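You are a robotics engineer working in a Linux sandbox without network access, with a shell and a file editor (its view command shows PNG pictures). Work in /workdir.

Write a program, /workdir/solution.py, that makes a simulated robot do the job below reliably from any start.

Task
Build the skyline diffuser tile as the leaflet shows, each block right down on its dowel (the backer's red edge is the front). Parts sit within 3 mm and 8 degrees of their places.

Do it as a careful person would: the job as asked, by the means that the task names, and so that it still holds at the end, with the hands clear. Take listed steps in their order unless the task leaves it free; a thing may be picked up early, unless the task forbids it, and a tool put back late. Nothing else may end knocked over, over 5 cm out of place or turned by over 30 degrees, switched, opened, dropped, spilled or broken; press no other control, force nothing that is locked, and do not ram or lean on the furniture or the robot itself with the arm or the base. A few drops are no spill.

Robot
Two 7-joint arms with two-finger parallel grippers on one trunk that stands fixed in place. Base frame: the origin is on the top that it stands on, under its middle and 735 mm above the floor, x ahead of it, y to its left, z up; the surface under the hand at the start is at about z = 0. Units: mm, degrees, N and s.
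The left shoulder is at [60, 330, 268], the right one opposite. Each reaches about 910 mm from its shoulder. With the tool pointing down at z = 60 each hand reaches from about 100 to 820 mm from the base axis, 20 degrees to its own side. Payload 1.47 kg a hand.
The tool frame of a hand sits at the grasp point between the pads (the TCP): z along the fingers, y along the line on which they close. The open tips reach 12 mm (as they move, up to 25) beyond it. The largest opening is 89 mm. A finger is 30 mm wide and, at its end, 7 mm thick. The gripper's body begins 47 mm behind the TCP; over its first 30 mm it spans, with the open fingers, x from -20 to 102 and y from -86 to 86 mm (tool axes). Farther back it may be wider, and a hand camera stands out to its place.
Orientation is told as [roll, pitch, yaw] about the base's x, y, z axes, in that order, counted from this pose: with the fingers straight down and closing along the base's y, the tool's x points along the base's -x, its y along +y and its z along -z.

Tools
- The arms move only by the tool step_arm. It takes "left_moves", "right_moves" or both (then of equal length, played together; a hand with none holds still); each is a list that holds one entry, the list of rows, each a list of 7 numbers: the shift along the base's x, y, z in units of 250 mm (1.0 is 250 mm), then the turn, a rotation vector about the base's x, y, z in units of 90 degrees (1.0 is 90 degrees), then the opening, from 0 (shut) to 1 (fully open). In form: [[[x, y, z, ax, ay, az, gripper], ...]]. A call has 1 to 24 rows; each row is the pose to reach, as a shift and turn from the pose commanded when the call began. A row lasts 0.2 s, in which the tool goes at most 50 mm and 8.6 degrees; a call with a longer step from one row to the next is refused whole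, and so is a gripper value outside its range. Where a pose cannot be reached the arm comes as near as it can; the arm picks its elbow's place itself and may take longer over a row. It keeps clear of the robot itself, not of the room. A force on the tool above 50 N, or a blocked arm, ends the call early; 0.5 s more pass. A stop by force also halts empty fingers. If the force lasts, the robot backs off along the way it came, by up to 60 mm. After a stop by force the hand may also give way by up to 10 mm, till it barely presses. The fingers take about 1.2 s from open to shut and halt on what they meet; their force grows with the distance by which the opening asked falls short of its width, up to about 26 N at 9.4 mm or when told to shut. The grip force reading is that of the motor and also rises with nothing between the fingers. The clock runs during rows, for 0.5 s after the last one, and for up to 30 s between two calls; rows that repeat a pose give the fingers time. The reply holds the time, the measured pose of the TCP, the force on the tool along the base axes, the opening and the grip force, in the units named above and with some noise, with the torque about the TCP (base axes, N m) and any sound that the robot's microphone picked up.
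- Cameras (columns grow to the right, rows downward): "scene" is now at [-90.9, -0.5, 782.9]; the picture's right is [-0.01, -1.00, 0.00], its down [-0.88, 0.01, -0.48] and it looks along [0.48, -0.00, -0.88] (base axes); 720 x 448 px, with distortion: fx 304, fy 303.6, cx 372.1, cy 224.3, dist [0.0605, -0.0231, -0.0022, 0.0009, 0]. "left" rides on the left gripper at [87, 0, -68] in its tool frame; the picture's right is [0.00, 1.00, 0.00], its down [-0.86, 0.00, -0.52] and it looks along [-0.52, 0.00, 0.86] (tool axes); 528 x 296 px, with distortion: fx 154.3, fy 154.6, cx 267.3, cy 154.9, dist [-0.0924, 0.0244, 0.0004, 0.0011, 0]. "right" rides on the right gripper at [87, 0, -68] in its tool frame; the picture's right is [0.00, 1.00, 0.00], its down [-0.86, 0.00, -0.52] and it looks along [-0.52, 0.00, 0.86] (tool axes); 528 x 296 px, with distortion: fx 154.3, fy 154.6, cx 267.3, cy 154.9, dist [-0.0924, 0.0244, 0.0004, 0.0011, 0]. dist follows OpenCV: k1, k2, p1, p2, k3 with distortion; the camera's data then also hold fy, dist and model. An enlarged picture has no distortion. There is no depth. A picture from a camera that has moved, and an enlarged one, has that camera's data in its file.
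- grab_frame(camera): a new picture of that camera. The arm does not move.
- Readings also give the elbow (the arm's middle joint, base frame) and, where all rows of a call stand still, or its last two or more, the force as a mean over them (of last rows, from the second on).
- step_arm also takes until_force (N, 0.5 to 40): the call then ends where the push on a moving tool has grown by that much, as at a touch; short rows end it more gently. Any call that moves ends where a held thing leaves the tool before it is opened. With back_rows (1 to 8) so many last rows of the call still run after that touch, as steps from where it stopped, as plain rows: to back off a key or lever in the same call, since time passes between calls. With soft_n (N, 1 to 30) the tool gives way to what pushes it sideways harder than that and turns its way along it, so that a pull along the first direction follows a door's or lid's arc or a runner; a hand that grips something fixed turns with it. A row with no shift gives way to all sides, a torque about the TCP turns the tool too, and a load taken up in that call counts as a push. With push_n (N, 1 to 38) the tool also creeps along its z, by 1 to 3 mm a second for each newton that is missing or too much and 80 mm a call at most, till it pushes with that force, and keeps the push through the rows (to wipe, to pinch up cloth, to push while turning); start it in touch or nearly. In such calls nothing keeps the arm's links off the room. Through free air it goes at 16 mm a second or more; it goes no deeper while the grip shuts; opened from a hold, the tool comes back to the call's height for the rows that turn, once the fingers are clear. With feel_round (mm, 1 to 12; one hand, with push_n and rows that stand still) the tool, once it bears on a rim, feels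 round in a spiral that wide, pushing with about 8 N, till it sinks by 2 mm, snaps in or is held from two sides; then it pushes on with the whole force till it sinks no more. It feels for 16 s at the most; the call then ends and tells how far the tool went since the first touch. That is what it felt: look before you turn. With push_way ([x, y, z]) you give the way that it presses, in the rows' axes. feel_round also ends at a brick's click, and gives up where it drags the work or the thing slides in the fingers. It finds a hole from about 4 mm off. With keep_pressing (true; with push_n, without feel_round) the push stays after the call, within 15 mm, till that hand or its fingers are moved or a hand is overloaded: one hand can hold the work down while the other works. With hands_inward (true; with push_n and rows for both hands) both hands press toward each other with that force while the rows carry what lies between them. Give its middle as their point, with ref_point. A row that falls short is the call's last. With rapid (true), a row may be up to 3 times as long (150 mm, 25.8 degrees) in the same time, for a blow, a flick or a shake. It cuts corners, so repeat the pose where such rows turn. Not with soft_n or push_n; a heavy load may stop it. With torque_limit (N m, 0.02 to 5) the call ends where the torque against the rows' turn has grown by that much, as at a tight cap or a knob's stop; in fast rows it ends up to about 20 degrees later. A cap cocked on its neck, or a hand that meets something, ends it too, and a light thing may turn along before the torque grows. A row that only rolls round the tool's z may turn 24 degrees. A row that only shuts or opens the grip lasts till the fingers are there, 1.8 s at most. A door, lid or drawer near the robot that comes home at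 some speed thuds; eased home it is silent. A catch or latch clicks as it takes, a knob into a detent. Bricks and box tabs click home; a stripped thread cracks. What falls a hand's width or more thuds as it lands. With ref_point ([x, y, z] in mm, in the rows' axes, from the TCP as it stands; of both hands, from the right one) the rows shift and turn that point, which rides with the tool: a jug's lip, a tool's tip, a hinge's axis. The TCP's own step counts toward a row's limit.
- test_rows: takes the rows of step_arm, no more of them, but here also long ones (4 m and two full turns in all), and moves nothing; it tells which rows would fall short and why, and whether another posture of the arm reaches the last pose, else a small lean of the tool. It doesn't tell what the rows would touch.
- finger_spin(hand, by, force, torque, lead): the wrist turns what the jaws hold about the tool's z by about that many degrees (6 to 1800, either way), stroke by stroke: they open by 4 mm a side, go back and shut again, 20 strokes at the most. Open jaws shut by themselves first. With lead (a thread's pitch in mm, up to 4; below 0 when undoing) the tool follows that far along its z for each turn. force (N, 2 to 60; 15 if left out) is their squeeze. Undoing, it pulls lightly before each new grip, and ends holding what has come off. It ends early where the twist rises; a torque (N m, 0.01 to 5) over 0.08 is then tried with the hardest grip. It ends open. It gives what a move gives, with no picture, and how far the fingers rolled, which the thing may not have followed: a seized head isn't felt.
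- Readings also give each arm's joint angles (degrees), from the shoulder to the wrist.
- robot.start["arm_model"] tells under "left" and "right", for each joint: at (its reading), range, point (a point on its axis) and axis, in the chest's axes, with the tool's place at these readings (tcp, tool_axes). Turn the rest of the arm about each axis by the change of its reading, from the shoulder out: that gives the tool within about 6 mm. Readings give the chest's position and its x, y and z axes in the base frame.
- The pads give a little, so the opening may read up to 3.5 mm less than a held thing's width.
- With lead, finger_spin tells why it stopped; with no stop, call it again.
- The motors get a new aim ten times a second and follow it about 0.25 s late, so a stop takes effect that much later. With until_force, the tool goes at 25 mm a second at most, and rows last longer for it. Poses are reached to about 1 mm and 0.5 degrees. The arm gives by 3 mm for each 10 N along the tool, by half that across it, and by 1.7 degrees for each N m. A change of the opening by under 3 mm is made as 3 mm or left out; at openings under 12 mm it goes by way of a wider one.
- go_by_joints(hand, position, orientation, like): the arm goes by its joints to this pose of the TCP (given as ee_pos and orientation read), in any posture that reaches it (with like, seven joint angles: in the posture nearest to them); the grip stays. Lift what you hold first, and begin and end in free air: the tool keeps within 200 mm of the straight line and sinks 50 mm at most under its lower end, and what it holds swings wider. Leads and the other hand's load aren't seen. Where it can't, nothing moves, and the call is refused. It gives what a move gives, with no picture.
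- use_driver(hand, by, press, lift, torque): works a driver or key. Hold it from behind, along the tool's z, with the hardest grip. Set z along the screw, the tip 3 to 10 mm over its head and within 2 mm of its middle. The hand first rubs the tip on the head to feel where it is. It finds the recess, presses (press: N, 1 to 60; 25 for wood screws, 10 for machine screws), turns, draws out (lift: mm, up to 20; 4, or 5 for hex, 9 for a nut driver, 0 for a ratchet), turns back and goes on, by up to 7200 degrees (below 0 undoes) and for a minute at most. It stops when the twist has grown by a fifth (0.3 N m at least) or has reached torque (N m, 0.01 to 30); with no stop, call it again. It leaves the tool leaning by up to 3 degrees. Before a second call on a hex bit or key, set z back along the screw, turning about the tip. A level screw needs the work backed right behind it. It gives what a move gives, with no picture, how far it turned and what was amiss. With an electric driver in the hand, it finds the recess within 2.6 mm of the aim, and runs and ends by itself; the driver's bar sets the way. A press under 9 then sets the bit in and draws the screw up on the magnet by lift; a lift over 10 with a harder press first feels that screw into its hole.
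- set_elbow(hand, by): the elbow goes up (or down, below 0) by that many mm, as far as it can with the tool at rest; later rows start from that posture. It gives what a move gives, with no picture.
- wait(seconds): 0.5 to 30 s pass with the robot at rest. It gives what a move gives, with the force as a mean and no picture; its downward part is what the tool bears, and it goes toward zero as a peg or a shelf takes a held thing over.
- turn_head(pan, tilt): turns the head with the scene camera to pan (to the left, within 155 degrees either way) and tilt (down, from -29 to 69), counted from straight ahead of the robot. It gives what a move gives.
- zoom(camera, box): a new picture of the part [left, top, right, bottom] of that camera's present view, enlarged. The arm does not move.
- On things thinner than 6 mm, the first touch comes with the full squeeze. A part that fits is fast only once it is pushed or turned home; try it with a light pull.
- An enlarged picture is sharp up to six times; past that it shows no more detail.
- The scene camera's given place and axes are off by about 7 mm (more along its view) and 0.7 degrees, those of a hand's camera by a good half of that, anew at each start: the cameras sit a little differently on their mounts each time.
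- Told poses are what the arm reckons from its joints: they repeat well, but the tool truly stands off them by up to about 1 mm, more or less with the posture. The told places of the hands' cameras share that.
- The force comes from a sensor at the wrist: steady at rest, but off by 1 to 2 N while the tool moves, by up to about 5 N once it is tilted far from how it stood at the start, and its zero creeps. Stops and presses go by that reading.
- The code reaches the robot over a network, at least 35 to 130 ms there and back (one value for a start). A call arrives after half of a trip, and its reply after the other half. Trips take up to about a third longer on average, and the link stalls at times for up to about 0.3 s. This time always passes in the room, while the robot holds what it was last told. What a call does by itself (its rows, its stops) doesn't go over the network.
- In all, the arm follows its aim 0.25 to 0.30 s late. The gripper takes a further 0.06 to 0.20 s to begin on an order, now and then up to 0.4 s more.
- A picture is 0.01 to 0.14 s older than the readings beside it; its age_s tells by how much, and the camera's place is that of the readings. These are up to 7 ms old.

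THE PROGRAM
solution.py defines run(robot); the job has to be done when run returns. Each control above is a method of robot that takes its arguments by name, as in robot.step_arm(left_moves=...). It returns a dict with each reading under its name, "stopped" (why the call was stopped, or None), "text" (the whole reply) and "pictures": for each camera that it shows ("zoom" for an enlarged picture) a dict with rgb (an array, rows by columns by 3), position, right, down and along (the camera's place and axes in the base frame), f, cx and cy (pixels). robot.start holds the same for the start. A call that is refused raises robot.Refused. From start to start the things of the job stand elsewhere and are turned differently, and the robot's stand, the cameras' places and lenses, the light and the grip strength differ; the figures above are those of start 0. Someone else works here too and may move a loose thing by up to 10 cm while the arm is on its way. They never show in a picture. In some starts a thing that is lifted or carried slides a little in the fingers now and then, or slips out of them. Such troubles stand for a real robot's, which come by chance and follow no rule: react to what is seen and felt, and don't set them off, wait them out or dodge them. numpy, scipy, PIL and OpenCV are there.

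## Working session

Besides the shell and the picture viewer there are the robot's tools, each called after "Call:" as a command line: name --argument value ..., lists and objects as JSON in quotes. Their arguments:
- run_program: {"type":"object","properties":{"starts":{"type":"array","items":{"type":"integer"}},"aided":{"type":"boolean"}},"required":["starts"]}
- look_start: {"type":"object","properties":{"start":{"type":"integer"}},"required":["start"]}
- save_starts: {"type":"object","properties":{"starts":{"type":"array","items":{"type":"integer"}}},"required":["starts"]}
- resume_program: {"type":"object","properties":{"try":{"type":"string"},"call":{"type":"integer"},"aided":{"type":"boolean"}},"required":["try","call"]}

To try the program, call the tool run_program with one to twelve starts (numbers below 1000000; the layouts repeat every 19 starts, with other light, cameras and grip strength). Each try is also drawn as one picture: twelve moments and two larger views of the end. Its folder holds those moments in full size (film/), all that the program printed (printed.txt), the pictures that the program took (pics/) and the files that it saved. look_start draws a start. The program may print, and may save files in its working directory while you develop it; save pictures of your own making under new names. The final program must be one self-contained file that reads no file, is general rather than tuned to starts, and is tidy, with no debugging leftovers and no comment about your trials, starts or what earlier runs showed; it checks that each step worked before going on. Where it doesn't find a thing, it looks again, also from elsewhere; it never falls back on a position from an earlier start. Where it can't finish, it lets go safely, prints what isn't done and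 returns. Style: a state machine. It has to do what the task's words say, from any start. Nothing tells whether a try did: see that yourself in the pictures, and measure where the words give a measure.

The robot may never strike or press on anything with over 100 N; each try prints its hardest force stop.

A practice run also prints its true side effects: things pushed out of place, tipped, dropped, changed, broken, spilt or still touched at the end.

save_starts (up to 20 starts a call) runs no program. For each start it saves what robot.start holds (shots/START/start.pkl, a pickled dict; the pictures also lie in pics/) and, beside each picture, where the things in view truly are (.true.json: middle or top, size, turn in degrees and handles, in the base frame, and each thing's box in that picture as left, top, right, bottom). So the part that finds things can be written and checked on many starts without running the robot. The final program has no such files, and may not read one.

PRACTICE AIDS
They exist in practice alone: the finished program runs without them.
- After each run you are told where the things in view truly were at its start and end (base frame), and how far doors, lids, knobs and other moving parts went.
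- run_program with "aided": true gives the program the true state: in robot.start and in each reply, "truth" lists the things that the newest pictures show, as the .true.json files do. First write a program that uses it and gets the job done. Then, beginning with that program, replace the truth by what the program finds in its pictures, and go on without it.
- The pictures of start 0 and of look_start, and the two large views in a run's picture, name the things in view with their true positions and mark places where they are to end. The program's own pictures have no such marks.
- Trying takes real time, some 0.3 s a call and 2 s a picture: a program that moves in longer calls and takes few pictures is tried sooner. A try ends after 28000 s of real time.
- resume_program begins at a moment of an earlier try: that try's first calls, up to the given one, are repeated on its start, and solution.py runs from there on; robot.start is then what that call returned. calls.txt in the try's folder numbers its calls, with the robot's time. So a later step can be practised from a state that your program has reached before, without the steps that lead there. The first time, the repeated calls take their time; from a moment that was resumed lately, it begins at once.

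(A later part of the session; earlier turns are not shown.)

```bash
cd /workdir/dev && cat p3_*.py p4_*.py p5_*.py
```

```text
# ---------------------------------------------------------------- reading the leaflet

SHEET = (2.0, 420.0, 297.0)
PLAN_MIDDLE = np.array([0.0, -128.0, 64.0 - SHEET[2] / 2])  # of the view from above, in the sheet's axes
PLAN_PITCH = 22.3
LEAN = 30.0


def leaflet_at(x, y, yaw, lean):
    foot = Pose(np.array([x, y, 1.0]), turn("z", yaw) @ turn("y", lean))
    return Box(foot @ Pose.level(0, 0, SHEET[2] / 2), SHEET)


def leaflet_edges(pose, view):
    """The sheet's outline and the lines between the squares of its plan."""
    points, ways = Box(pose, SHEET).outline(view.eye, creases=False, count=12)
    lines = PLAN_PITCH * lattice([0], (-2, -1, 0, 1, 2), (-1.5, -0.5, 0.5, 1.5))
    points = np.vstack([points, PLAN_MIDDLE + lines, PLAN_MIDDLE + lines[:, [0, 2, 1]]])
    ways = np.vstack([ways, np.repeat([[0, 0, 1], [0, 1, 0]], len(lines), axis=0)])
    seen = view.sees(pose @ points)
    return points[seen], ways[seen]


PLAN_SPOTS = np.array([PLAN_MIDDLE + PLAN_PITCH * np.array([0, 1.5 - column, 1.5 - row])
                       + 6 * lattice([0], (-1, 1), (-1, 1)) for row, column in CELLS])


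def plan_shares(view, spots):
    """For each square of the plan and each kind of block, the share of the square that has its colour."""
    return (view.colours(spots) & view.sees(spots)[..., None]).mean(-2)


def leaflet_guesses(view, backer):
    """Places behind the backer where a leaflet's plan would have four squares of each colour."""
    middles = backer.pose.p * [1, 1, 0] + lattice(np.arange(110, 320, 6), np.arange(-360, 361, 6), [0])
    guesses = []
    for yaw in np.arange(-18, 19, 6) + backer.pose.yaw:
        spots = leaflet_at(0, 0, yaw, LEAN).pose @ PLAN_SPOTS
        feet = middles - spots.mean((0, 1)) * [1, 1, 0]
        shares = np.sort(plan_shares(view, spots + feet[:, None, None]), axis=1)
        scores = (shares[:, -4:].sum(1) - shares[:, :-4].sum(1))[:, :3].sum(1)
        guesses.append((scores.max(), [*feet[scores.argmax(), :2], yaw, LEAN]))
    return [guess for score, guess in sorted(guesses, reverse=True)[:3] if score > 6]


def read_leaflet(view, backer):
    """The leaflet and the kind of block for each cell; None unless its plan clearly shows four of each."""
    fits = [fit_edges([view], guess, (10, 10, 4, 5), (8, 6, 4, 3, 2),
                      lambda x, view: (leaflet_at(*x).pose, view.camera), leaflet_edges)
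            for guess in leaflet_guesses(view, backer)]
    for x, support in sorted(fits, key=lambda fit: -fit[1]):
        shares = plan_shares(view, leaflet_at(*x).pose @ PLAN_SPOTS)
        kinds = shares.argmax(1)
        if support > 0.5 and shares.max(1).min() >= 0.5 and np.bincount(kinds).tolist() == [4] * 4:
            return leaflet_at(*x), dict(zip(CELLS, kinds.tolist()))


# ---------------------------------------------------------------- the robot

DOWN = np.diag([-1.0, 1.0, -1.0])  # the tool's axes at orientation zero
FINGERTIP = 24.5  # beyond the TCP, at a block's width
FULL_OPENING = 89.0


def tool_down(x, y, z, yaw):
    return Pose(np.array([x, y, z], float), turn("z", yaw) @ DOWN)


def fingers(opening):
    tip, half = np.interp(opening, (SIDE, 55, FULL_OPENING), (FINGERTIP, 22.3, 12)), opening / 2
    return [box_between((-x, side * half, tip - low), (x, side * (half + thick), tip - high)) for side in (1, -1)
            for x, thick, low, high in ((15, 7, 0, 9), (16, 14, 9, 40), (20, 35, 40, 56), (20, 52, 56, 72))]


@functools.lru_cache
def hand_points(opening):
    """Points all over the fingers, the gripper's body, its camera and the wrist, in the tool frame."""
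    wide = np.interp(opening, (SIDE, FULL_OPENING), (77, 86))
    body = [box_between((-21, -wide, -77), (21, wide, -47)), box_between((-38, -wide, -100), (38, wide, -77)),
            box_between((21, -21, -110), (102, 21, -46)), box_between((-42, -42, -280), (42, 42, -100))]
    return np.vstack([part.skin(5) for part in fingers(opening)] + [part.skin(13) for part in body])


def zoom_box(picture, camera, points):
    """The part of a camera's full picture that holds these points."""
    local = camera.inverse @ points
    flat = np.clip(local[:, :2] / np.maximum(local[:, 2:], 1.0), -2, 2)
    radius = (flat ** 2).sum(1, keepdims=True)
    k1, k2 = picture["dist"][:2]
    pixels = [picture["cx"], picture["cy"]] + picture["f"] * flat * np.clip(1 + k1 * radius + k2 * radius ** 2, 0.8, 1.2)
    size = np.array(picture["rgb"].shape[1::-1])
    return [int(n) for n in (*np.clip(pixels.min(0), 0, size - 30), *np.clip(pixels.max(0), 30, size))]


class Link:
    """The robot together with its newest readings."""

    def __init__(self, robot):
        self.robot, self.start, self.readings = robot, robot.start, dict(robot.start)

    def call(self, control, **arguments):
        """The reply, or None if the call was refused."""
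        try:
            reply = getattr(self.robot, control)(**arguments)
        except self.robot.Refused:
            return None
        self.readings.update(reply)
        return reply

    def zoom(self, name, camera, points):
        box = zoom_box(self.start["pictures"][name], camera, np.array(points, float))
        return self.robot.zoom(camera=name, box=box)["pictures"]["zoom"]


class Chain:
    """The kinematics of one arm."""

    def __init__(self, model, chest):
        self.at, self.limits = np.array(model["at"]), np.array(model["range"])
        self.points, self.axes = chest @ model["point"], unit(np.array(model["axis"])) @ chest.R.T
        self.tool = chest @ Pose(np.array(model["tcp"]), np.array(model["tool_axes"]).T)

    def forward(self, joints):
        """A point on each joint's axis, the axes, and the tool's pose."""
        moved, points, axes = Pose(np.zeros(3), np.eye(3)), [], []
        for point, axis, angle in zip(self.points, self.axes, joints - self.at):
            points.append(moved @ point)
            axes.append(moved.R @ axis)
            R = moved.R @ turn_by(axis * angle)
            moved = Pose(points[-1] - R @ point, R)
        return np.array(points), np.array(axes), moved @ self.tool

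    def solve(self, goal, seed, fixed=()):
        """The joint angles that reach the goal by the least motion from the seed, or None."""
        joints, free = np.array(seed, float), np.setdiff1d(range(7), fixed)
        for _ in range(15):
            points, axes, tool = self.forward(joints)
            miss = np.r_[goal.p - tool.p, 200 * cv2.Rodrigues(goal.R @ tool.R.T)[0].ravel()]
            if np.abs(miss).max() < 2.0:
                return joints
            slopes = np.vstack([np.cross(axes, tool.p - points).T, 200 * axes.T])[:, free]
            step = np.degrees(np.linalg.solve(slopes @ slopes.T + 9 * np.eye(6), miss) @ slopes)
            joints[free] += step * min(1, 25 / np.abs(step).max())

    def within_limits(self, joints):
        return joints is not None and (joints > self.limits[:, 0] + 6).all() and (joints < self.limits[:, 1] - 6).all()

    def limbs(self, joints):
        """Points from the elbow to the wrist, and at both ends of the wrist's housing."""
        points, axes, _ = self.forward(joints)
        return np.vstack([np.linspace(points[3], points[4], 8), points[4] + np.outer((-40, 40), axes[5])])


class Arm:
    def __init__(self, link, name):
        self.link, self.name, self.side = link, name, 1 if name == "left" else -1
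        start = link.start
        chest = Pose(np.array(start["chest position"]), np.array(start["chest axes"]).T)
        self.chain = Chain(start["arm_model"][name], chest)
        self.shoulder = self.chain.points[0]
        self.mount = self.pose.inverse @ camera_pose(start["pictures"][name])
        self.mount_error = np.zeros(6)
        self.commanded, self.opening = self.pose, FULL_OPENING
        self.home = tool_down(self.shoulder[0] + 320, self.shoulder[1], 540, 45 * self.side)
        self.home_joints = self.posture(self.home)
        self.twists = (0, -150) if self.side > 0 else (0, -150, 150)  # of the forearm; none with the elbow at the wall
        self.backer = None  # as this arm's own readings place it

    def read(self, what):
        return np.array(self.link.readings[f"{self.name}_{what}"], float)

    @property
    def pose(self):
        return Pose(self.read("ee_pos"), turn("xyz", self.read("orientation")) @ DOWN)

    def posture(self, pose, twist=0):
        """Joint angles for a pose with the elbow up, or None. A twisted forearm reaches closer to the arm's foot."""
        out = pose @ [0, 0, -200] - self.shoulder
        swing = np.degrees(np.arctan2(-self.side * out[1], out[0]))
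        roll = 180 + swing + self.side * Pose(pose.p, pose.R @ DOWN).yaw
        wrist = [twist, -50, wrap(roll + 180)] if twist else [0, 50, wrap(roll)]
        joints = self.chain.solve(pose, [swing, 0, 0, 130, *wrist], fixed=[4 if twist else 2])
        if joints is not None:
            joints[6] = wrap(joints[6])
        return joints if self.chain.within_limits(joints) else None

    def travel(self, pose, twist=0):
        """Go to a pose high over the table by the joints; tells whether the hand got there."""
        joints = self.posture(pose, twist)
        orientation = Rotation.from_matrix(pose.R @ DOWN).as_euler("xyz", degrees=True)
        reply = joints is not None and self.link.call(
            "go_by_joints", hand=self.name, position=pose.p.tolist(), orientation=orientation.tolist(),
            like=joints.tolist())
        return bool(reply) and self.arrived(pose)

    def is_at(self, pose):
        here = self.pose
        return np.linalg.norm(pose.p - here.p) < 3 and np.linalg.norm(turn_between(here.R, pose.R)) < 1.5

    def arrived(self, pose):
        self.commanded = pose if self.is_at(pose) else self.pose
        return self.commanded is pose

    def rows(self, poses):
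        start = self.commanded
        rows = [[*(pose.p - start.p) / 250, *turn_between(start.R, pose.R) / 90, self.opening / FULL_OPENING]
                for pose in poses]
        return {f"{self.name}_moves": [np.array(rows).tolist()]}

    def can_follow(self, poses):
        reply = self.link.call("test_rows", **self.rows(poses))
        return bool(reply) and "fall short" not in reply["text"]

    def move(self, *goals, step=30.0, **options):
        """Along straight lines through the goals; tells whether nothing stopped the hand."""
        poses = along([self.commanded, *goals], step, 6)
        for first in range(0, len(poses), 23):
            part = poses[first:first + 23]
            reply = self.link.call("step_arm", **self.rows(part + part[-1:]), **options)
            if not reply:
                return False
            if reply["stopped"]:
                self.arrived(part[-1].at_height(self.pose.p[2]))
                return False
            if not self.arrived(part[-1]):
                return False
        return True

    def back_off(self, by):
        """Go slowly up; tells whether the hand rose. A push before it leaves the motors' aim some mm too low."""
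        height = self.pose.p[2]
        self.move(self.commanded.shifted(UP * by), step=7.0)
        self.commanded = self.pose
        return self.pose.p[2] > height + by - 11

    def feel_down(self, z, step=2.5):
        """Go down slowly to this height; tells whether the way was free."""
        return self.move(self.commanded.at_height(z), step=step, until_force=4)

    def press(self, push, z):
        """Push down for a moment, giving way to the sides; tells which way from the TCP the push met height z."""
        before = self.read("wrist_force"), self.read("torque")
        self.link.call("step_arm", **self.rows([self.commanded] * 8), push_n=push, push_way=[0, 0, -1], soft_n=1.5)
        self.commanded = self.pose
        force = self.read("wrist_force") - before[0]
        torque = 1000 * (self.read("torque") - before[1]) - np.cross(UP * (z - self.pose.p[2]), force)
        return np.array([-torque[1], torque[0], 0]) / max(force[2], 1.0)

    def set_opening(self, opening):
        self.opening = opening
        self.move(self.commanded)

    @property
    def holds_block(self):
        return self.opening == 0 and abs(self.read("gripper_width") - SIDE) < 2.5

    def picture(self, points):
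        return self.link.zoom(self.name, self.pose @ self.mount, points)

    def view(self, points):
        covers = [part.carried(self.pose).grown(1.0) for part in fingers(float(self.read("gripper_width")))]
        return View(self.picture(points), self.mount_error, covers)


# ---------------------------------------------------------------- what is known of the table

TRUNK = [Pillar(Pose.level(0, 0, 30), (110, 110, 60)), box_between((-60, -25, 0), (28, 25, 300))]
WORK_AREA = (-600, 355, -535, 570)  # from the backer's middle; beyond it are walls and other kits


class Bench:
    """The backer, the leaflet with its plan, the blocks that are set and those that are still loose."""

    def __init__(self, arms):
        self.arm_feet = [Pillar(Pose.level(*arm.shoulder[:2], 165), (130, 130, 330)) for arm in arms]
        self.backer = self.leaflet = self.plan = None
        self.placed, self.loose = {}, []
        self.taken_spots = []  # of the table, where a block was to be set down but met something
        self.dropped = {}  # for the kind of a dropped block, how many will be known once it is found

    @property
    def furniture(self):
        stand = [self.leaflet.nudged(45, 0, 0, 0, 0, 0).grown((50, 5, 5))] if self.leaflet else []
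        return [*stand, *TRUNK, *self.arm_feet]

    @property
    def fixed(self):
        return [self.backer, *self.furniture, *self.placed.values()]

    @property
    def backer_parts(self):
        """The plate and the four rims, each with the kind of block that it is coloured like."""
        edge, frame = BACKER_SIZE[0] / 2, self.backer.pose.at_height(0)
        rim = box_between((edge - 8, -edge, 0), (edge, edge, BACKER_SIZE[2]), ORANGE)
        parts = [rim.carried(Pose.level(0, 0, 0, yaw)) for yaw in (0, 90, 180, 270)]
        return [part.carried(frame) for part in (*parts, box_between((-edge, -edge, 0), (edge, edge, PLATE_Z), PALE))]

    def obstacles(self, *but):
        """All that a hand has to keep clear of."""
        _, back, right, left = WORK_AREA
        limits = [box_between((back, -999, 0), (999, 999, 999)), box_between((-999, left, 0), (999, 999, 999)),
                  box_between((-999, -999, 0), (999, right, 280))]
        limits = [box.carried(Pose.level(*self.backer.pose.p[:2], 0)) for box in limits]
        dowels = [Pillar(seated(self.backer, cell, BROWN).pose.at_height(DOWEL_TOP_Z / 2), (8, 8, DOWEL_TOP_Z))
                  for cell in CELLS if cell not in self.placed]
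        return [box for box in self.fixed + self.loose + dowels + limits if box not in but]

    def clipped(self, area):
        """The part of an area in which a block of this kit can be."""
        limits = np.repeat(self.backer.pose.p[:2], 2) + WORK_AREA + [20, -20, 20, -20]
        return np.clip(area, limits[[0, 0, 2, 2]], limits[[1, 1, 3, 3]])

    def of_kind(self, kind):
        return [block for block in self.loose if block.kind == kind]

    def open_cells(self, kind):
        return [cell for cell in CELLS if self.plan[cell] == kind and cell not in self.placed]

    def seats(self, kind):
        """The open seats for this kind that no loose block lies over."""
        seats = [seated(self.backer, cell, kind) for cell in self.open_cells(kind)]
        return [seat for seat in seats if not any(overlap(seat.grown((6, 6, 200)), block) for block in self.loose)]

    def cell_under(self, block):
        """The cell that a block stands on; None if it is elsewhere."""
        return next((cell for cell in CELLS if apart(seated(self.backer, cell, BROWN), block) < 10), None)

    @property
    def step(self):
        """The kind of block that the leaflet asks for now; None when the tile is full."""
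        return next((kind for kind in range(4) if self.open_cells(kind)), None)

    def known(self, kind):
        return sum(block.kind == kind for block in [*self.loose, *self.placed.values()])

    def missing(self, *kinds):
        """How many blocks of these kinds are neither set nor known to lie anywhere."""
        return sum(max(0, max(4, self.dropped.get(kind, 0)) - self.known(kind)) for kind in kinds or range(4))

    def take(self, block):
        """Forget a block where it is, be it loose or set."""
        self.loose = [other for other in self.loose if not overlap(other, block)]
        self.placed = {cell: other for cell, other in self.placed.items() if not overlap(other, block)}

    def add(self, block):
        """Note a block: as set if it sits right in one of its seats, else as loose."""
        cell = self.cell_under(block)
        seat = cell in self.open_cells(block.kind) and seated(self.backer, cell, block.kind)
        if seat and np.abs(seat.distance(block.corners)).max() < 3:
            self.placed[cell] = seat
        else:
            self.loose.append(block)

    def update(self, views, area):
        """Take in what the views show of the loose blocks in the area; returns those that they show."""
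        known = [block for block in self.loose if inside(area, block)]
        found = [block for block, score in find_blocks(views, self.clipped(area), self.fixed, known)
                 if score > 0.72 or any(old.kind == block.kind and overlap(old, block) for old in known)]
        unseen = [old for old in self.loose if not any(overlap(old, block) for block in found)]
        gone = [old for old in unseen if old in known and share_shown(views, old, self.fixed + found) > 0.8
                and (len(views) > 1 or colour_share(views, old) < 0.5)]
        self.loose = found + [old for old in unseen if old not in gone]
        return found

    def add_fallen(self, views, area):
        """Look in the views for the missing blocks, however they lie; returns those that are found."""
        found = []
        for kind in range(4):
            while self.missing(kind):
                known = [*self.backer_parts, *self.furniture, *self.placed.values(), *self.loose]
                block = find_fallen(views, kind, known, self.clipped(area))
                if not block:
                    break
                self.add(block)
                found.append(block)
        return [block for block in found if block in self.loose]

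    def looks_set(self, views, cell):
        """Whether the views show nothing amiss with the block of this cell."""
        seat = self.placed[cell]
        others = [box.grown(-0.5) for box in self.placed.values() if box is not seat]
        top = seat.pose @ lattice((-12, 0, 12), (-12, 0, 12), [seat.half[2]])
        right = np.concatenate([view.colours(top)[view.sees(top, others), seat.kind] for view in views])
        block, support = fit_box(views, seat, (3, 2, 1), (0.7, 0.7, 4, 0, 0, 3), others)
        return len(right) < 9 or (right.mean() > 0.2 and (support < 0.8 or block.bottom < PLATE_Z + 10))

    def search_places(self, first):
        """Places that together cover the table, from this one outward."""
        places = lattice((130, 320, 500), self.backer.pose.p[1] + np.array([-340, -115, 115, 340]), [0])
        return [first * [1, 1, 0], *sorted(places, key=lambda place: np.linalg.norm(place - first))]

    def free_spots(self, block, away_from=(), lying=False):
        """The block in a few poses at each of a few spots of open table, the best spots first."""
        x, y = self.backer.pose.p[:2]
        spots = lattice(np.arange(145, x + 230, 25), np.arange(y - 400, y + 401, 25), [10])
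        others = [box for box in self.fixed + self.loose + self.taken_spots if box is not block]
        room = np.min([box.distance(spots) for box in others] + [self.backer.distance(spots) - 15]
                      + [box.distance(spots) - 50 for box in away_from]
                      + [box.distance(spots) - 110 for box in self.arm_feet], axis=0)
        merit = np.minimum(room, 90) - np.linalg.norm(spots - block.pose.p, axis=1) / 10
        merit[room < (max(25 + block.half[2], 45) if lying else 45)] = -np.inf
        poses = []
        for _ in range(4 if block.upright else 8):
            if np.isfinite(merit.max()):
                spot = spots[merit.argmax(), :2]
                merit[np.linalg.norm(spots[:, :2] - spot, axis=1) < 60] = -np.inf
                if lying:
                    poses += [Pose.level(*spot, SIDE / 2, yaw).nudged([0, 0, 0, 0, 90, 0]) for yaw in range(0, 360, 45)]
                else:
                    poses += [Pose.level(*spot, block.half[2], yaw) for yaw in (0, 30, 60)]
        return [Box.block(block.kind, pose) for pose in poses]
```

```bash
cd /workdir/dev && cat p6_*.py
```

```text
# ---------------------------------------------------------------- planning a pick and its placing

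LOOK_Z = 300.0  # of the TCP while a hand looks down or goes by its joints
RELEASE_OPENING = SIDE + 7
CARRY_GAP = 16.0
ELBOW_ROOM = 480.0  # to the left of the backer's middle, where the table meets a wall
FOOT_ROOM = 195.0  # from the axis of an arm's foot to a hand that looks down
LEANS = range(-165, 181, 15)


@dataclass(frozen=True, eq=False)
class Grasp:
    pose: Pose  # of the tool in the block's axes
    opening: float
    cost: float


@dataclass(frozen=True, eq=False)
class Move:
    """One block's way from where it is to its goal."""
    arm: Arm
    twist: float
    block: Box
    grasp: Grasp  # None if the block is dragged
    way_in: list  # tool poses: looking down at the block, over it, near it, round it
    route: list  # tool poses from there to over the goal
    goal: Box
    cost: float

    @property
    def tool(self):
        return self.way_in[-1]


@functools.lru_cache
def grasps(kind, lean):
    """Grips across a block by a tool that leans so far from the block's axis, the best first."""
    block, axes = Box.block(kind, Pose.level(0, 0, 0)), turn("y", lean) @ DOWN
    pad = lattice(np.arange(-13.5, 15, 3), [0], FINGERTIP - np.arange(1.5, 21, 3))
    body = hand_points(SIDE)[hand_points(SIDE)[:, 2] < -45]
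    depths = np.r_[-1, 4, 11, np.arange(LENGTHS[kind] - 4, 14, -12)]
    found = []
    for aside, depth in itertools.product((0, 8, -8, 15, -15), depths):
        pose = Pose([aside, 0, block.half[2] - depth] - (FINGERTIP - 10) * axes[:, 2], axes)
        hold = (block.distance(pose @ pad) < 0).mean()
        if hold > 0.4 and block.distance(pose @ body).min() > 6:
            cost = 4.2 * (1 - hold) + abs(aside) / 15 + max(depth - 11, 0) / 30
            found += [Grasp(pose, 52, cost), Grasp(pose, 45, cost + 1.5)]
    return sorted(found, key=lambda grasp: grasp.cost)


def clearance(points, obstacles, enough=12.0):
    """The least distance of the points from the table and the obstacles, up to what is enough."""
    low, high = points.min(0), points.max(0)
    enough = min(enough, low[2])
    for box in obstacles:
        if enough > 0 and (box.bounds[0] < high + enough).all() and (box.bounds[1] > low - enough).all():
            enough = min(enough, box.distance(points).min())
    return enough


def quarter_turns(block):
    return [block.nudged(0, 0, 0, 0, 0, yaw) for yaw in (0, 90, 180, 270)]


def lie_alike(a, b, reach):
    return apart(a, b) < reach and a.pose.R[:, 2] @ b.pose.R[:, 2] > 0.95


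def squared(held):
    """A block in the tool frame once the closing pads have centred it and turned it flat against them."""
    flat = Rotation.align_vectors([[0, 1, 0]], [held.pose.R[:, 1]])[0].as_matrix() @ held.pose.R
    return replace(held, pose=Pose(held.pose.p * [1, 0, 1], flat))


def tilt_cost(axes):
    """Grows as a tool with these axes leans; infinite where it leans too far."""
    tilt = np.degrees(np.arccos(np.clip(-axes[2, 2], -1, 1)))
    return tilt / 12 + tilt ** 2 / 600 if tilt < 63 and abs(axes[2, 1]) < 0.72 else np.inf


def way_in(block, tool, obstacles):
    """Tool poses from the look at a block down to the grip; the last stretch runs along the pads."""
    closing = tool.R[:, 1]
    look = tool_down(*block.pose.p[:2], LOOK_Z, np.degrees(np.arctan2(-closing[0], closing[1])))
    for foot in (box for box in obstacles if isinstance(box, Pillar) and box.top > LOOK_Z):
        away = (look.p - foot.pose.p) * [1, 1, 0]
        look = look.shifted(unit(away) * max(FOOT_ROOM - np.linalg.norm(away), 0))
    near = tool.shifted(35 * unit(UP - closing[2] * closing))
    tops = max(box.top for box in [block, *obstacles] if box.kind >= 0 and apart(box, block) < 200)
    lowest = (near @ hand_points(SIDE))[:, 2].min()
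    return [look, near.shifted(UP * max(tops + 20 - lowest, 0)), near, tool]


class Planner:
    def __init__(self, bench, arms):
        self.bench, self.arms = bench, arms
        self.failures = []  # moves whose grip did not work out
        self.laid = []  # blocks as they have been laid down on the way to standing

    def has_failed(self, arm, twist, tool):
        return any(arm is move.arm and twist == move.twist and np.linalg.norm(tool.p - move.tool.p) < 15
                   and np.linalg.norm(turn_between(tool.R, move.tool.R)) < 8 for move in self.failures)

    def lookout(self, point, heading, distance):
        """An arm and a tool pose whose camera looks at the point along this heading, from so far; or None."""
        obstacles = self.bench.obstacles()
        for off, arm in itertools.product((0, 20, -20), sorted(self.arms, key=lambda arm: -arm.side * point[1])):
            place = point + turn("z", heading + off)[:, 0] * (arm.mount.p[0] - distance)
            tool = tool_down(*place[:2], LOOK_Z, heading + off)
            joints = arm.posture(tool)
            if (self.swings_clear(arm, arm.home_joints, joints) and self.has_room(arm, joints, obstacles)
                    and clearance(tool @ hand_points(FULL_OPENING), obstacles) > 10):
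                return arm, tool

    def swings_clear(self, arm, start, end):
        """Whether the elbow keeps off the wall while the arm goes from one posture to another by its joints."""
        limit = self.bench.backer.pose.p[1] + ELBOW_ROOM + 10 if self.bench.backer else np.inf
        return end is not None and all(arm.chain.limbs(joints)[0, 1] < limit for joints in np.linspace(start, end, 7)[1:])

    def has_room(self, arm, joints, obstacles):
        """Whether the forearm is clear of the wall, the trunk and what stands on the table."""
        limbs = arm.chain.limbs(joints)
        return (limbs[0, 1] < self.bench.backer.pose.p[1] + ELBOW_ROOM and np.hypot(*limbs.T[:2]).min() > 110
                and clearance(limbs, [box for box in obstacles if box not in self.bench.arm_feet], 60) == 60)

    def follow(self, arm, joints, poses, obstacles):
        """The joint angles after straight moves through the poses; None if the arm would bind or hit something."""
        for pose in along(poses, 60, 20):
            joints = arm.chain.solve(pose, joints)
            if not arm.chain.within_limits(joints) or not self.has_room(arm, joints, obstacles):
                return None
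        return joints

    def awkwardness(self, arm, tool, joints):
        """Grows as the hand or the elbow reaches far out, and as the arm is stretched or folded."""
        middle = self.bench.backer.pose.p
        hand, elbow = tool @ hand_points(SIDE)[::7] - middle, arm.chain.limbs(joints)[0] - middle
        beyond = [np.abs(hand[:, 1]).max() - 430, hand[:, 0].max() - 250, 2 * (elbow[1] - ELBOW_ROOM + 40),
                  2 * (90 - joints[3]), 4 * (joints[3] - 163), -arm.side * tool.p[1] / 4]
        return np.maximum(beyond, 0).sum() / 15

    def route(self, arm, joints, held, start, end, obstacles):
        """Tool poses that lift a held block (in the tool frame) clear, take it across and end over `end`; or None."""
        load = np.vstack([hand_points(SIDE)[::7], held.skin(20)])
        hang = max(pose.p[2] - (pose @ load)[:, 2].min() for pose in [start, *along([start, end], 1000, 10)])
        least = max(start.p[2] + 15, end.p[2] + 15, hang + (max(LENGTHS) if self.bench.missing() > 1 else 0) + 20)
        halfway = start.toward(end, 0.5).R
        for corner in ([], [[end.p[0], start.p[1], 0]], [[start.p[0], end.p[1], 0]]):
            stops = [start, *[Pose(np.array(place), halfway) for place in corner], end]
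            path = along(stops, 25, 8)
            heights = (z for z in np.arange(least, hang + 200, 13)
                       if all(clearance(pose.at_height(z) @ load, obstacles, CARRY_GAP) == CARRY_GAP for pose in path))
            for z in itertools.islice(heights, 0, 5, 4):
                route = [pose.at_height(z) for pose in stops]
                if self.follow(arm, joints, [start, *route, end], obstacles) is not None:
                    return route

    def ends(self, held, start, goals, obstacles):
        """The goals where the hand has room to let go, each after its cost and the tool's pose; the easiest first."""
        ends = [(goal.pose @ held.pose.inverse, goal) for goal in goals]
        ends = [(tilt_cost(end.R) + np.linalg.norm(turn_between(start.R, end.R)) / 90
                 + np.linalg.norm(end.p - start.p) / 200, end, goal)
                for end, goal in ends if tilt_cost(end.R) < np.inf and clearance(end @ hand_points(SIDE), []) > 3]
        for cost, end, goal in sorted(ends, key=lambda entry: entry[0]):
            if clearance(end @ hand_points(RELEASE_OPENING), obstacles) > 1.5:
                yield cost, end, goal

    def best_goal(self, arm, joints, held, start, goals, obstacles):
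        """The goal that the held block is brought to most easily, with its route and its cost; or None."""
        for cost, end, goal in itertools.islice(self.ends(held, start, goals, obstacles), 12):
            route = self.route(arm, joints, held, start, end, obstacles)
            if route:
                return goal, route, cost

    def grips(self, block, goals, obstacles, like):
        """For each side from which the hand can take the block, the best grasp that suits one of the goals."""
        sides = [(tilt_cost(turned.pose.R @ turn("y", lean) @ DOWN), turned, lean)
                 for turned in quarter_turns(block) for lean in LEANS]
        for cost, turned, lean in sorted((side for side in sides if side[0] < np.inf), key=lambda side: side[0]):
            axes = turn("y", lean) @ DOWN
            facing = [goal for goal in goals if tilt_cost(goal.pose.R @ axes) < np.inf]
            if not facing or (like and np.linalg.norm(turn_between(turned.pose.R @ axes, like.tool.R)) > 20):
                continue
            for grasp in grasps(block.kind, lean):
                tool = turned.pose @ grasp.pose
                gap = clearance(tool @ hand_points(grasp.opening), obstacles)
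                if gap > 3.5 and any(self.ends(replace(turned, pose=grasp.pose.inverse), tool, facing, obstacles)):
                    yield cost, cost + grasp.cost + (12 - gap) ** 2 / 12, turned, grasp
                    break

    def postures(self, way, obstacles, like=None):
        """Each arm and twist with which the tool can come down this way, and the joint angles at its end."""
        choices = [(like.arm, like.twist)] if like else [(arm, twist) for arm in self.arms for twist in arm.twists]
        for arm, twist in choices:
            if self.has_failed(arm, twist, way[-1]) or (twist and np.linalg.norm((way[-1].p - arm.shoulder)[:2]) > 220):
                continue
            joints = arm.posture(way[0], twist)
            if self.swings_clear(arm, arm.home_joints, joints):
                joints = self.follow(arm, joints, way, obstacles)
                if joints is not None:
                    yield arm, twist, joints

    def move(self, block, goals, like=None, without=None):
        """The easiest way of taking a block to one of the goals, or None; with `like`, from nearly the same side."""
        obstacles, best = self.bench.obstacles(block, without), None
        goals = [turned for goal in goals for turned in quarter_turns(goal)]
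        for least, grip_cost, turned, grasp in self.grips(block, goals, obstacles, like):
            if best and least >= best.cost - 3:
                break
            way, held = way_in(block, turned.pose @ grasp.pose, obstacles), replace(turned, pose=grasp.pose.inverse)
            if any(clearance(pose @ hand_points(grasp.opening), obstacles) < 3 for pose in along(way, 25, 15)):
                continue
            for arm, twist, joints in self.postures(way, obstacles, like):
                cost = grip_cost + abs(twist) / 15 + self.awkwardness(arm, way[-1], joints)
                if not best or cost < best.cost - 1:
                    goal, route, more = self.best_goal(arm, joints, held, way[-1], goals, obstacles) or (None, None, 0)
                    if goal and (not best or cost + more < best.cost):
                        best = Move(arm, twist, turned, grasp, way, route, goal, cost + more)
        return best

    def move_aside(self, block, away_from=()):
        """A move that stands the block on open table, or else lays it down, best so that it can then be stood up."""
        bench = self.bench
        move = self.move(block, bench.free_spots(block, away_from))
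        if move or block.upright:
            return move
        goals = [goal for goal in bench.free_spots(block, away_from, lying=True)
                 if not any(lie_alike(goal, other, 40) for other in [block, *self.laid])]
        moves = []
        while len(moves) < 10 and (move := self.move(block, goals)):
            moves.append(move)
            if self.move(move.goal, bench.free_spots(block), without=block):
                moves = [move]
                break
            goals = [goal for goal in goals if not lie_alike(goal, move.goal, 150)]
        if moves:
            move = max(moves, key=lambda move: apart(move.goal, block))
            self.laid.append(move.goal)
            return move

    def can_take(self, block, without=None):
        """Whether a hand could take the block away, be it only to lay it down."""
        return self.move(block, self.bench.free_spots(block, lying=not block.upright), without=without) is not None

    def make_room(self, wanted, others):
        """A move that takes away one of the others, which keep the hands from the wanted block."""
        near = sorted((block for block in others if 0 < apart(block, wanted) < 150), key=lambda b: apart(b, wanted))
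        in_the_way = itertools.chain((block for block in near if self.can_take(wanted, without=block)),
                                     (block for block in near if block in self.bench.loose and apart(block, wanted) < 90))
        return next(filter(None, (self.move_aside(block, [wanted]) for block in in_the_way)), None)

    def drag(self, block):
        """A move without a grasp: the shut fingers bear on a long, lying block and draw it toward more room."""
        if block.kind == BROWN or block.top > SIDE + 12:
            return None
        obstacles, skin = self.bench.obstacles(block), block.grown(-8).skin(15)
        touch = block.pose.p + 200 * UP * (1 - block.entry(block.pose.p + 200 * UP, block.pose.p))
        options = []
        for heading in range(0, 360, 10):
            for length in range(20, 181, 20):
                shift = length * turn("z", heading)[:, 0]
                room = min(box.distance(skin + shift).min() for box in obstacles)
                if room < 0:
                    break
                options += [(min(room, 80) - length / 8, shift)] if length > 40 else []
        for _, shift in sorted(options, key=lambda option: -option[0])[:30:3]:
            for lean, yaw in itertools.product((0, 20, -20), range(0, 360, 15)):
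                axes = turn("z", yaw) @ turn("y", lean) @ DOWN
                way = way_in(block, Pose(touch - FINGERTIP * axes[:, 2], axes), obstacles)
                end = way[-1].shifted(shift)
                if all(clearance(pose @ hand_points(0), obstacles) > 4 for pose in along([end, *way[::-1]], 25, 15)):
                    for arm, twist, joints in self.postures(way, obstacles):
                        if self.follow(arm, joints, [way[-1], end], obstacles) is not None:
                            return Move(arm, twist, block, None, way, [end], block.carried(Pose.level(*shift)), 0)

    def next_move(self, busy_arm):
        """Clear away what fell on or by the tile; then a block of the present step goes to its seat, or toward it."""
        bench = self.bench
        for block in bench.loose:
            gap = bench.backer.distance(block.skin(15) * [1, 1, 0]).min()
            if gap < (1 if block.upright else 70):
                move = (self.move_aside(block) or self.make_room(block, bench.loose) or self.drag(block)
                        or gap < 1 and self.make_room(block, bench.placed.values()))
                if move:
                    return move
        blocks = bench.of_kind(bench.step)
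        direct = filter(None, (self.move(block, bench.seats(block.kind)) for block in blocks if block.upright))
        move = min(direct, key=lambda move: move.cost + 2 * (move.arm is not busy_arm), default=None)
        for block in blocks:
            move = move or self.move_aside(block) or self.make_room(block, bench.loose)
        return move or next(filter(None, map(self.drag, blocks)), None)
```

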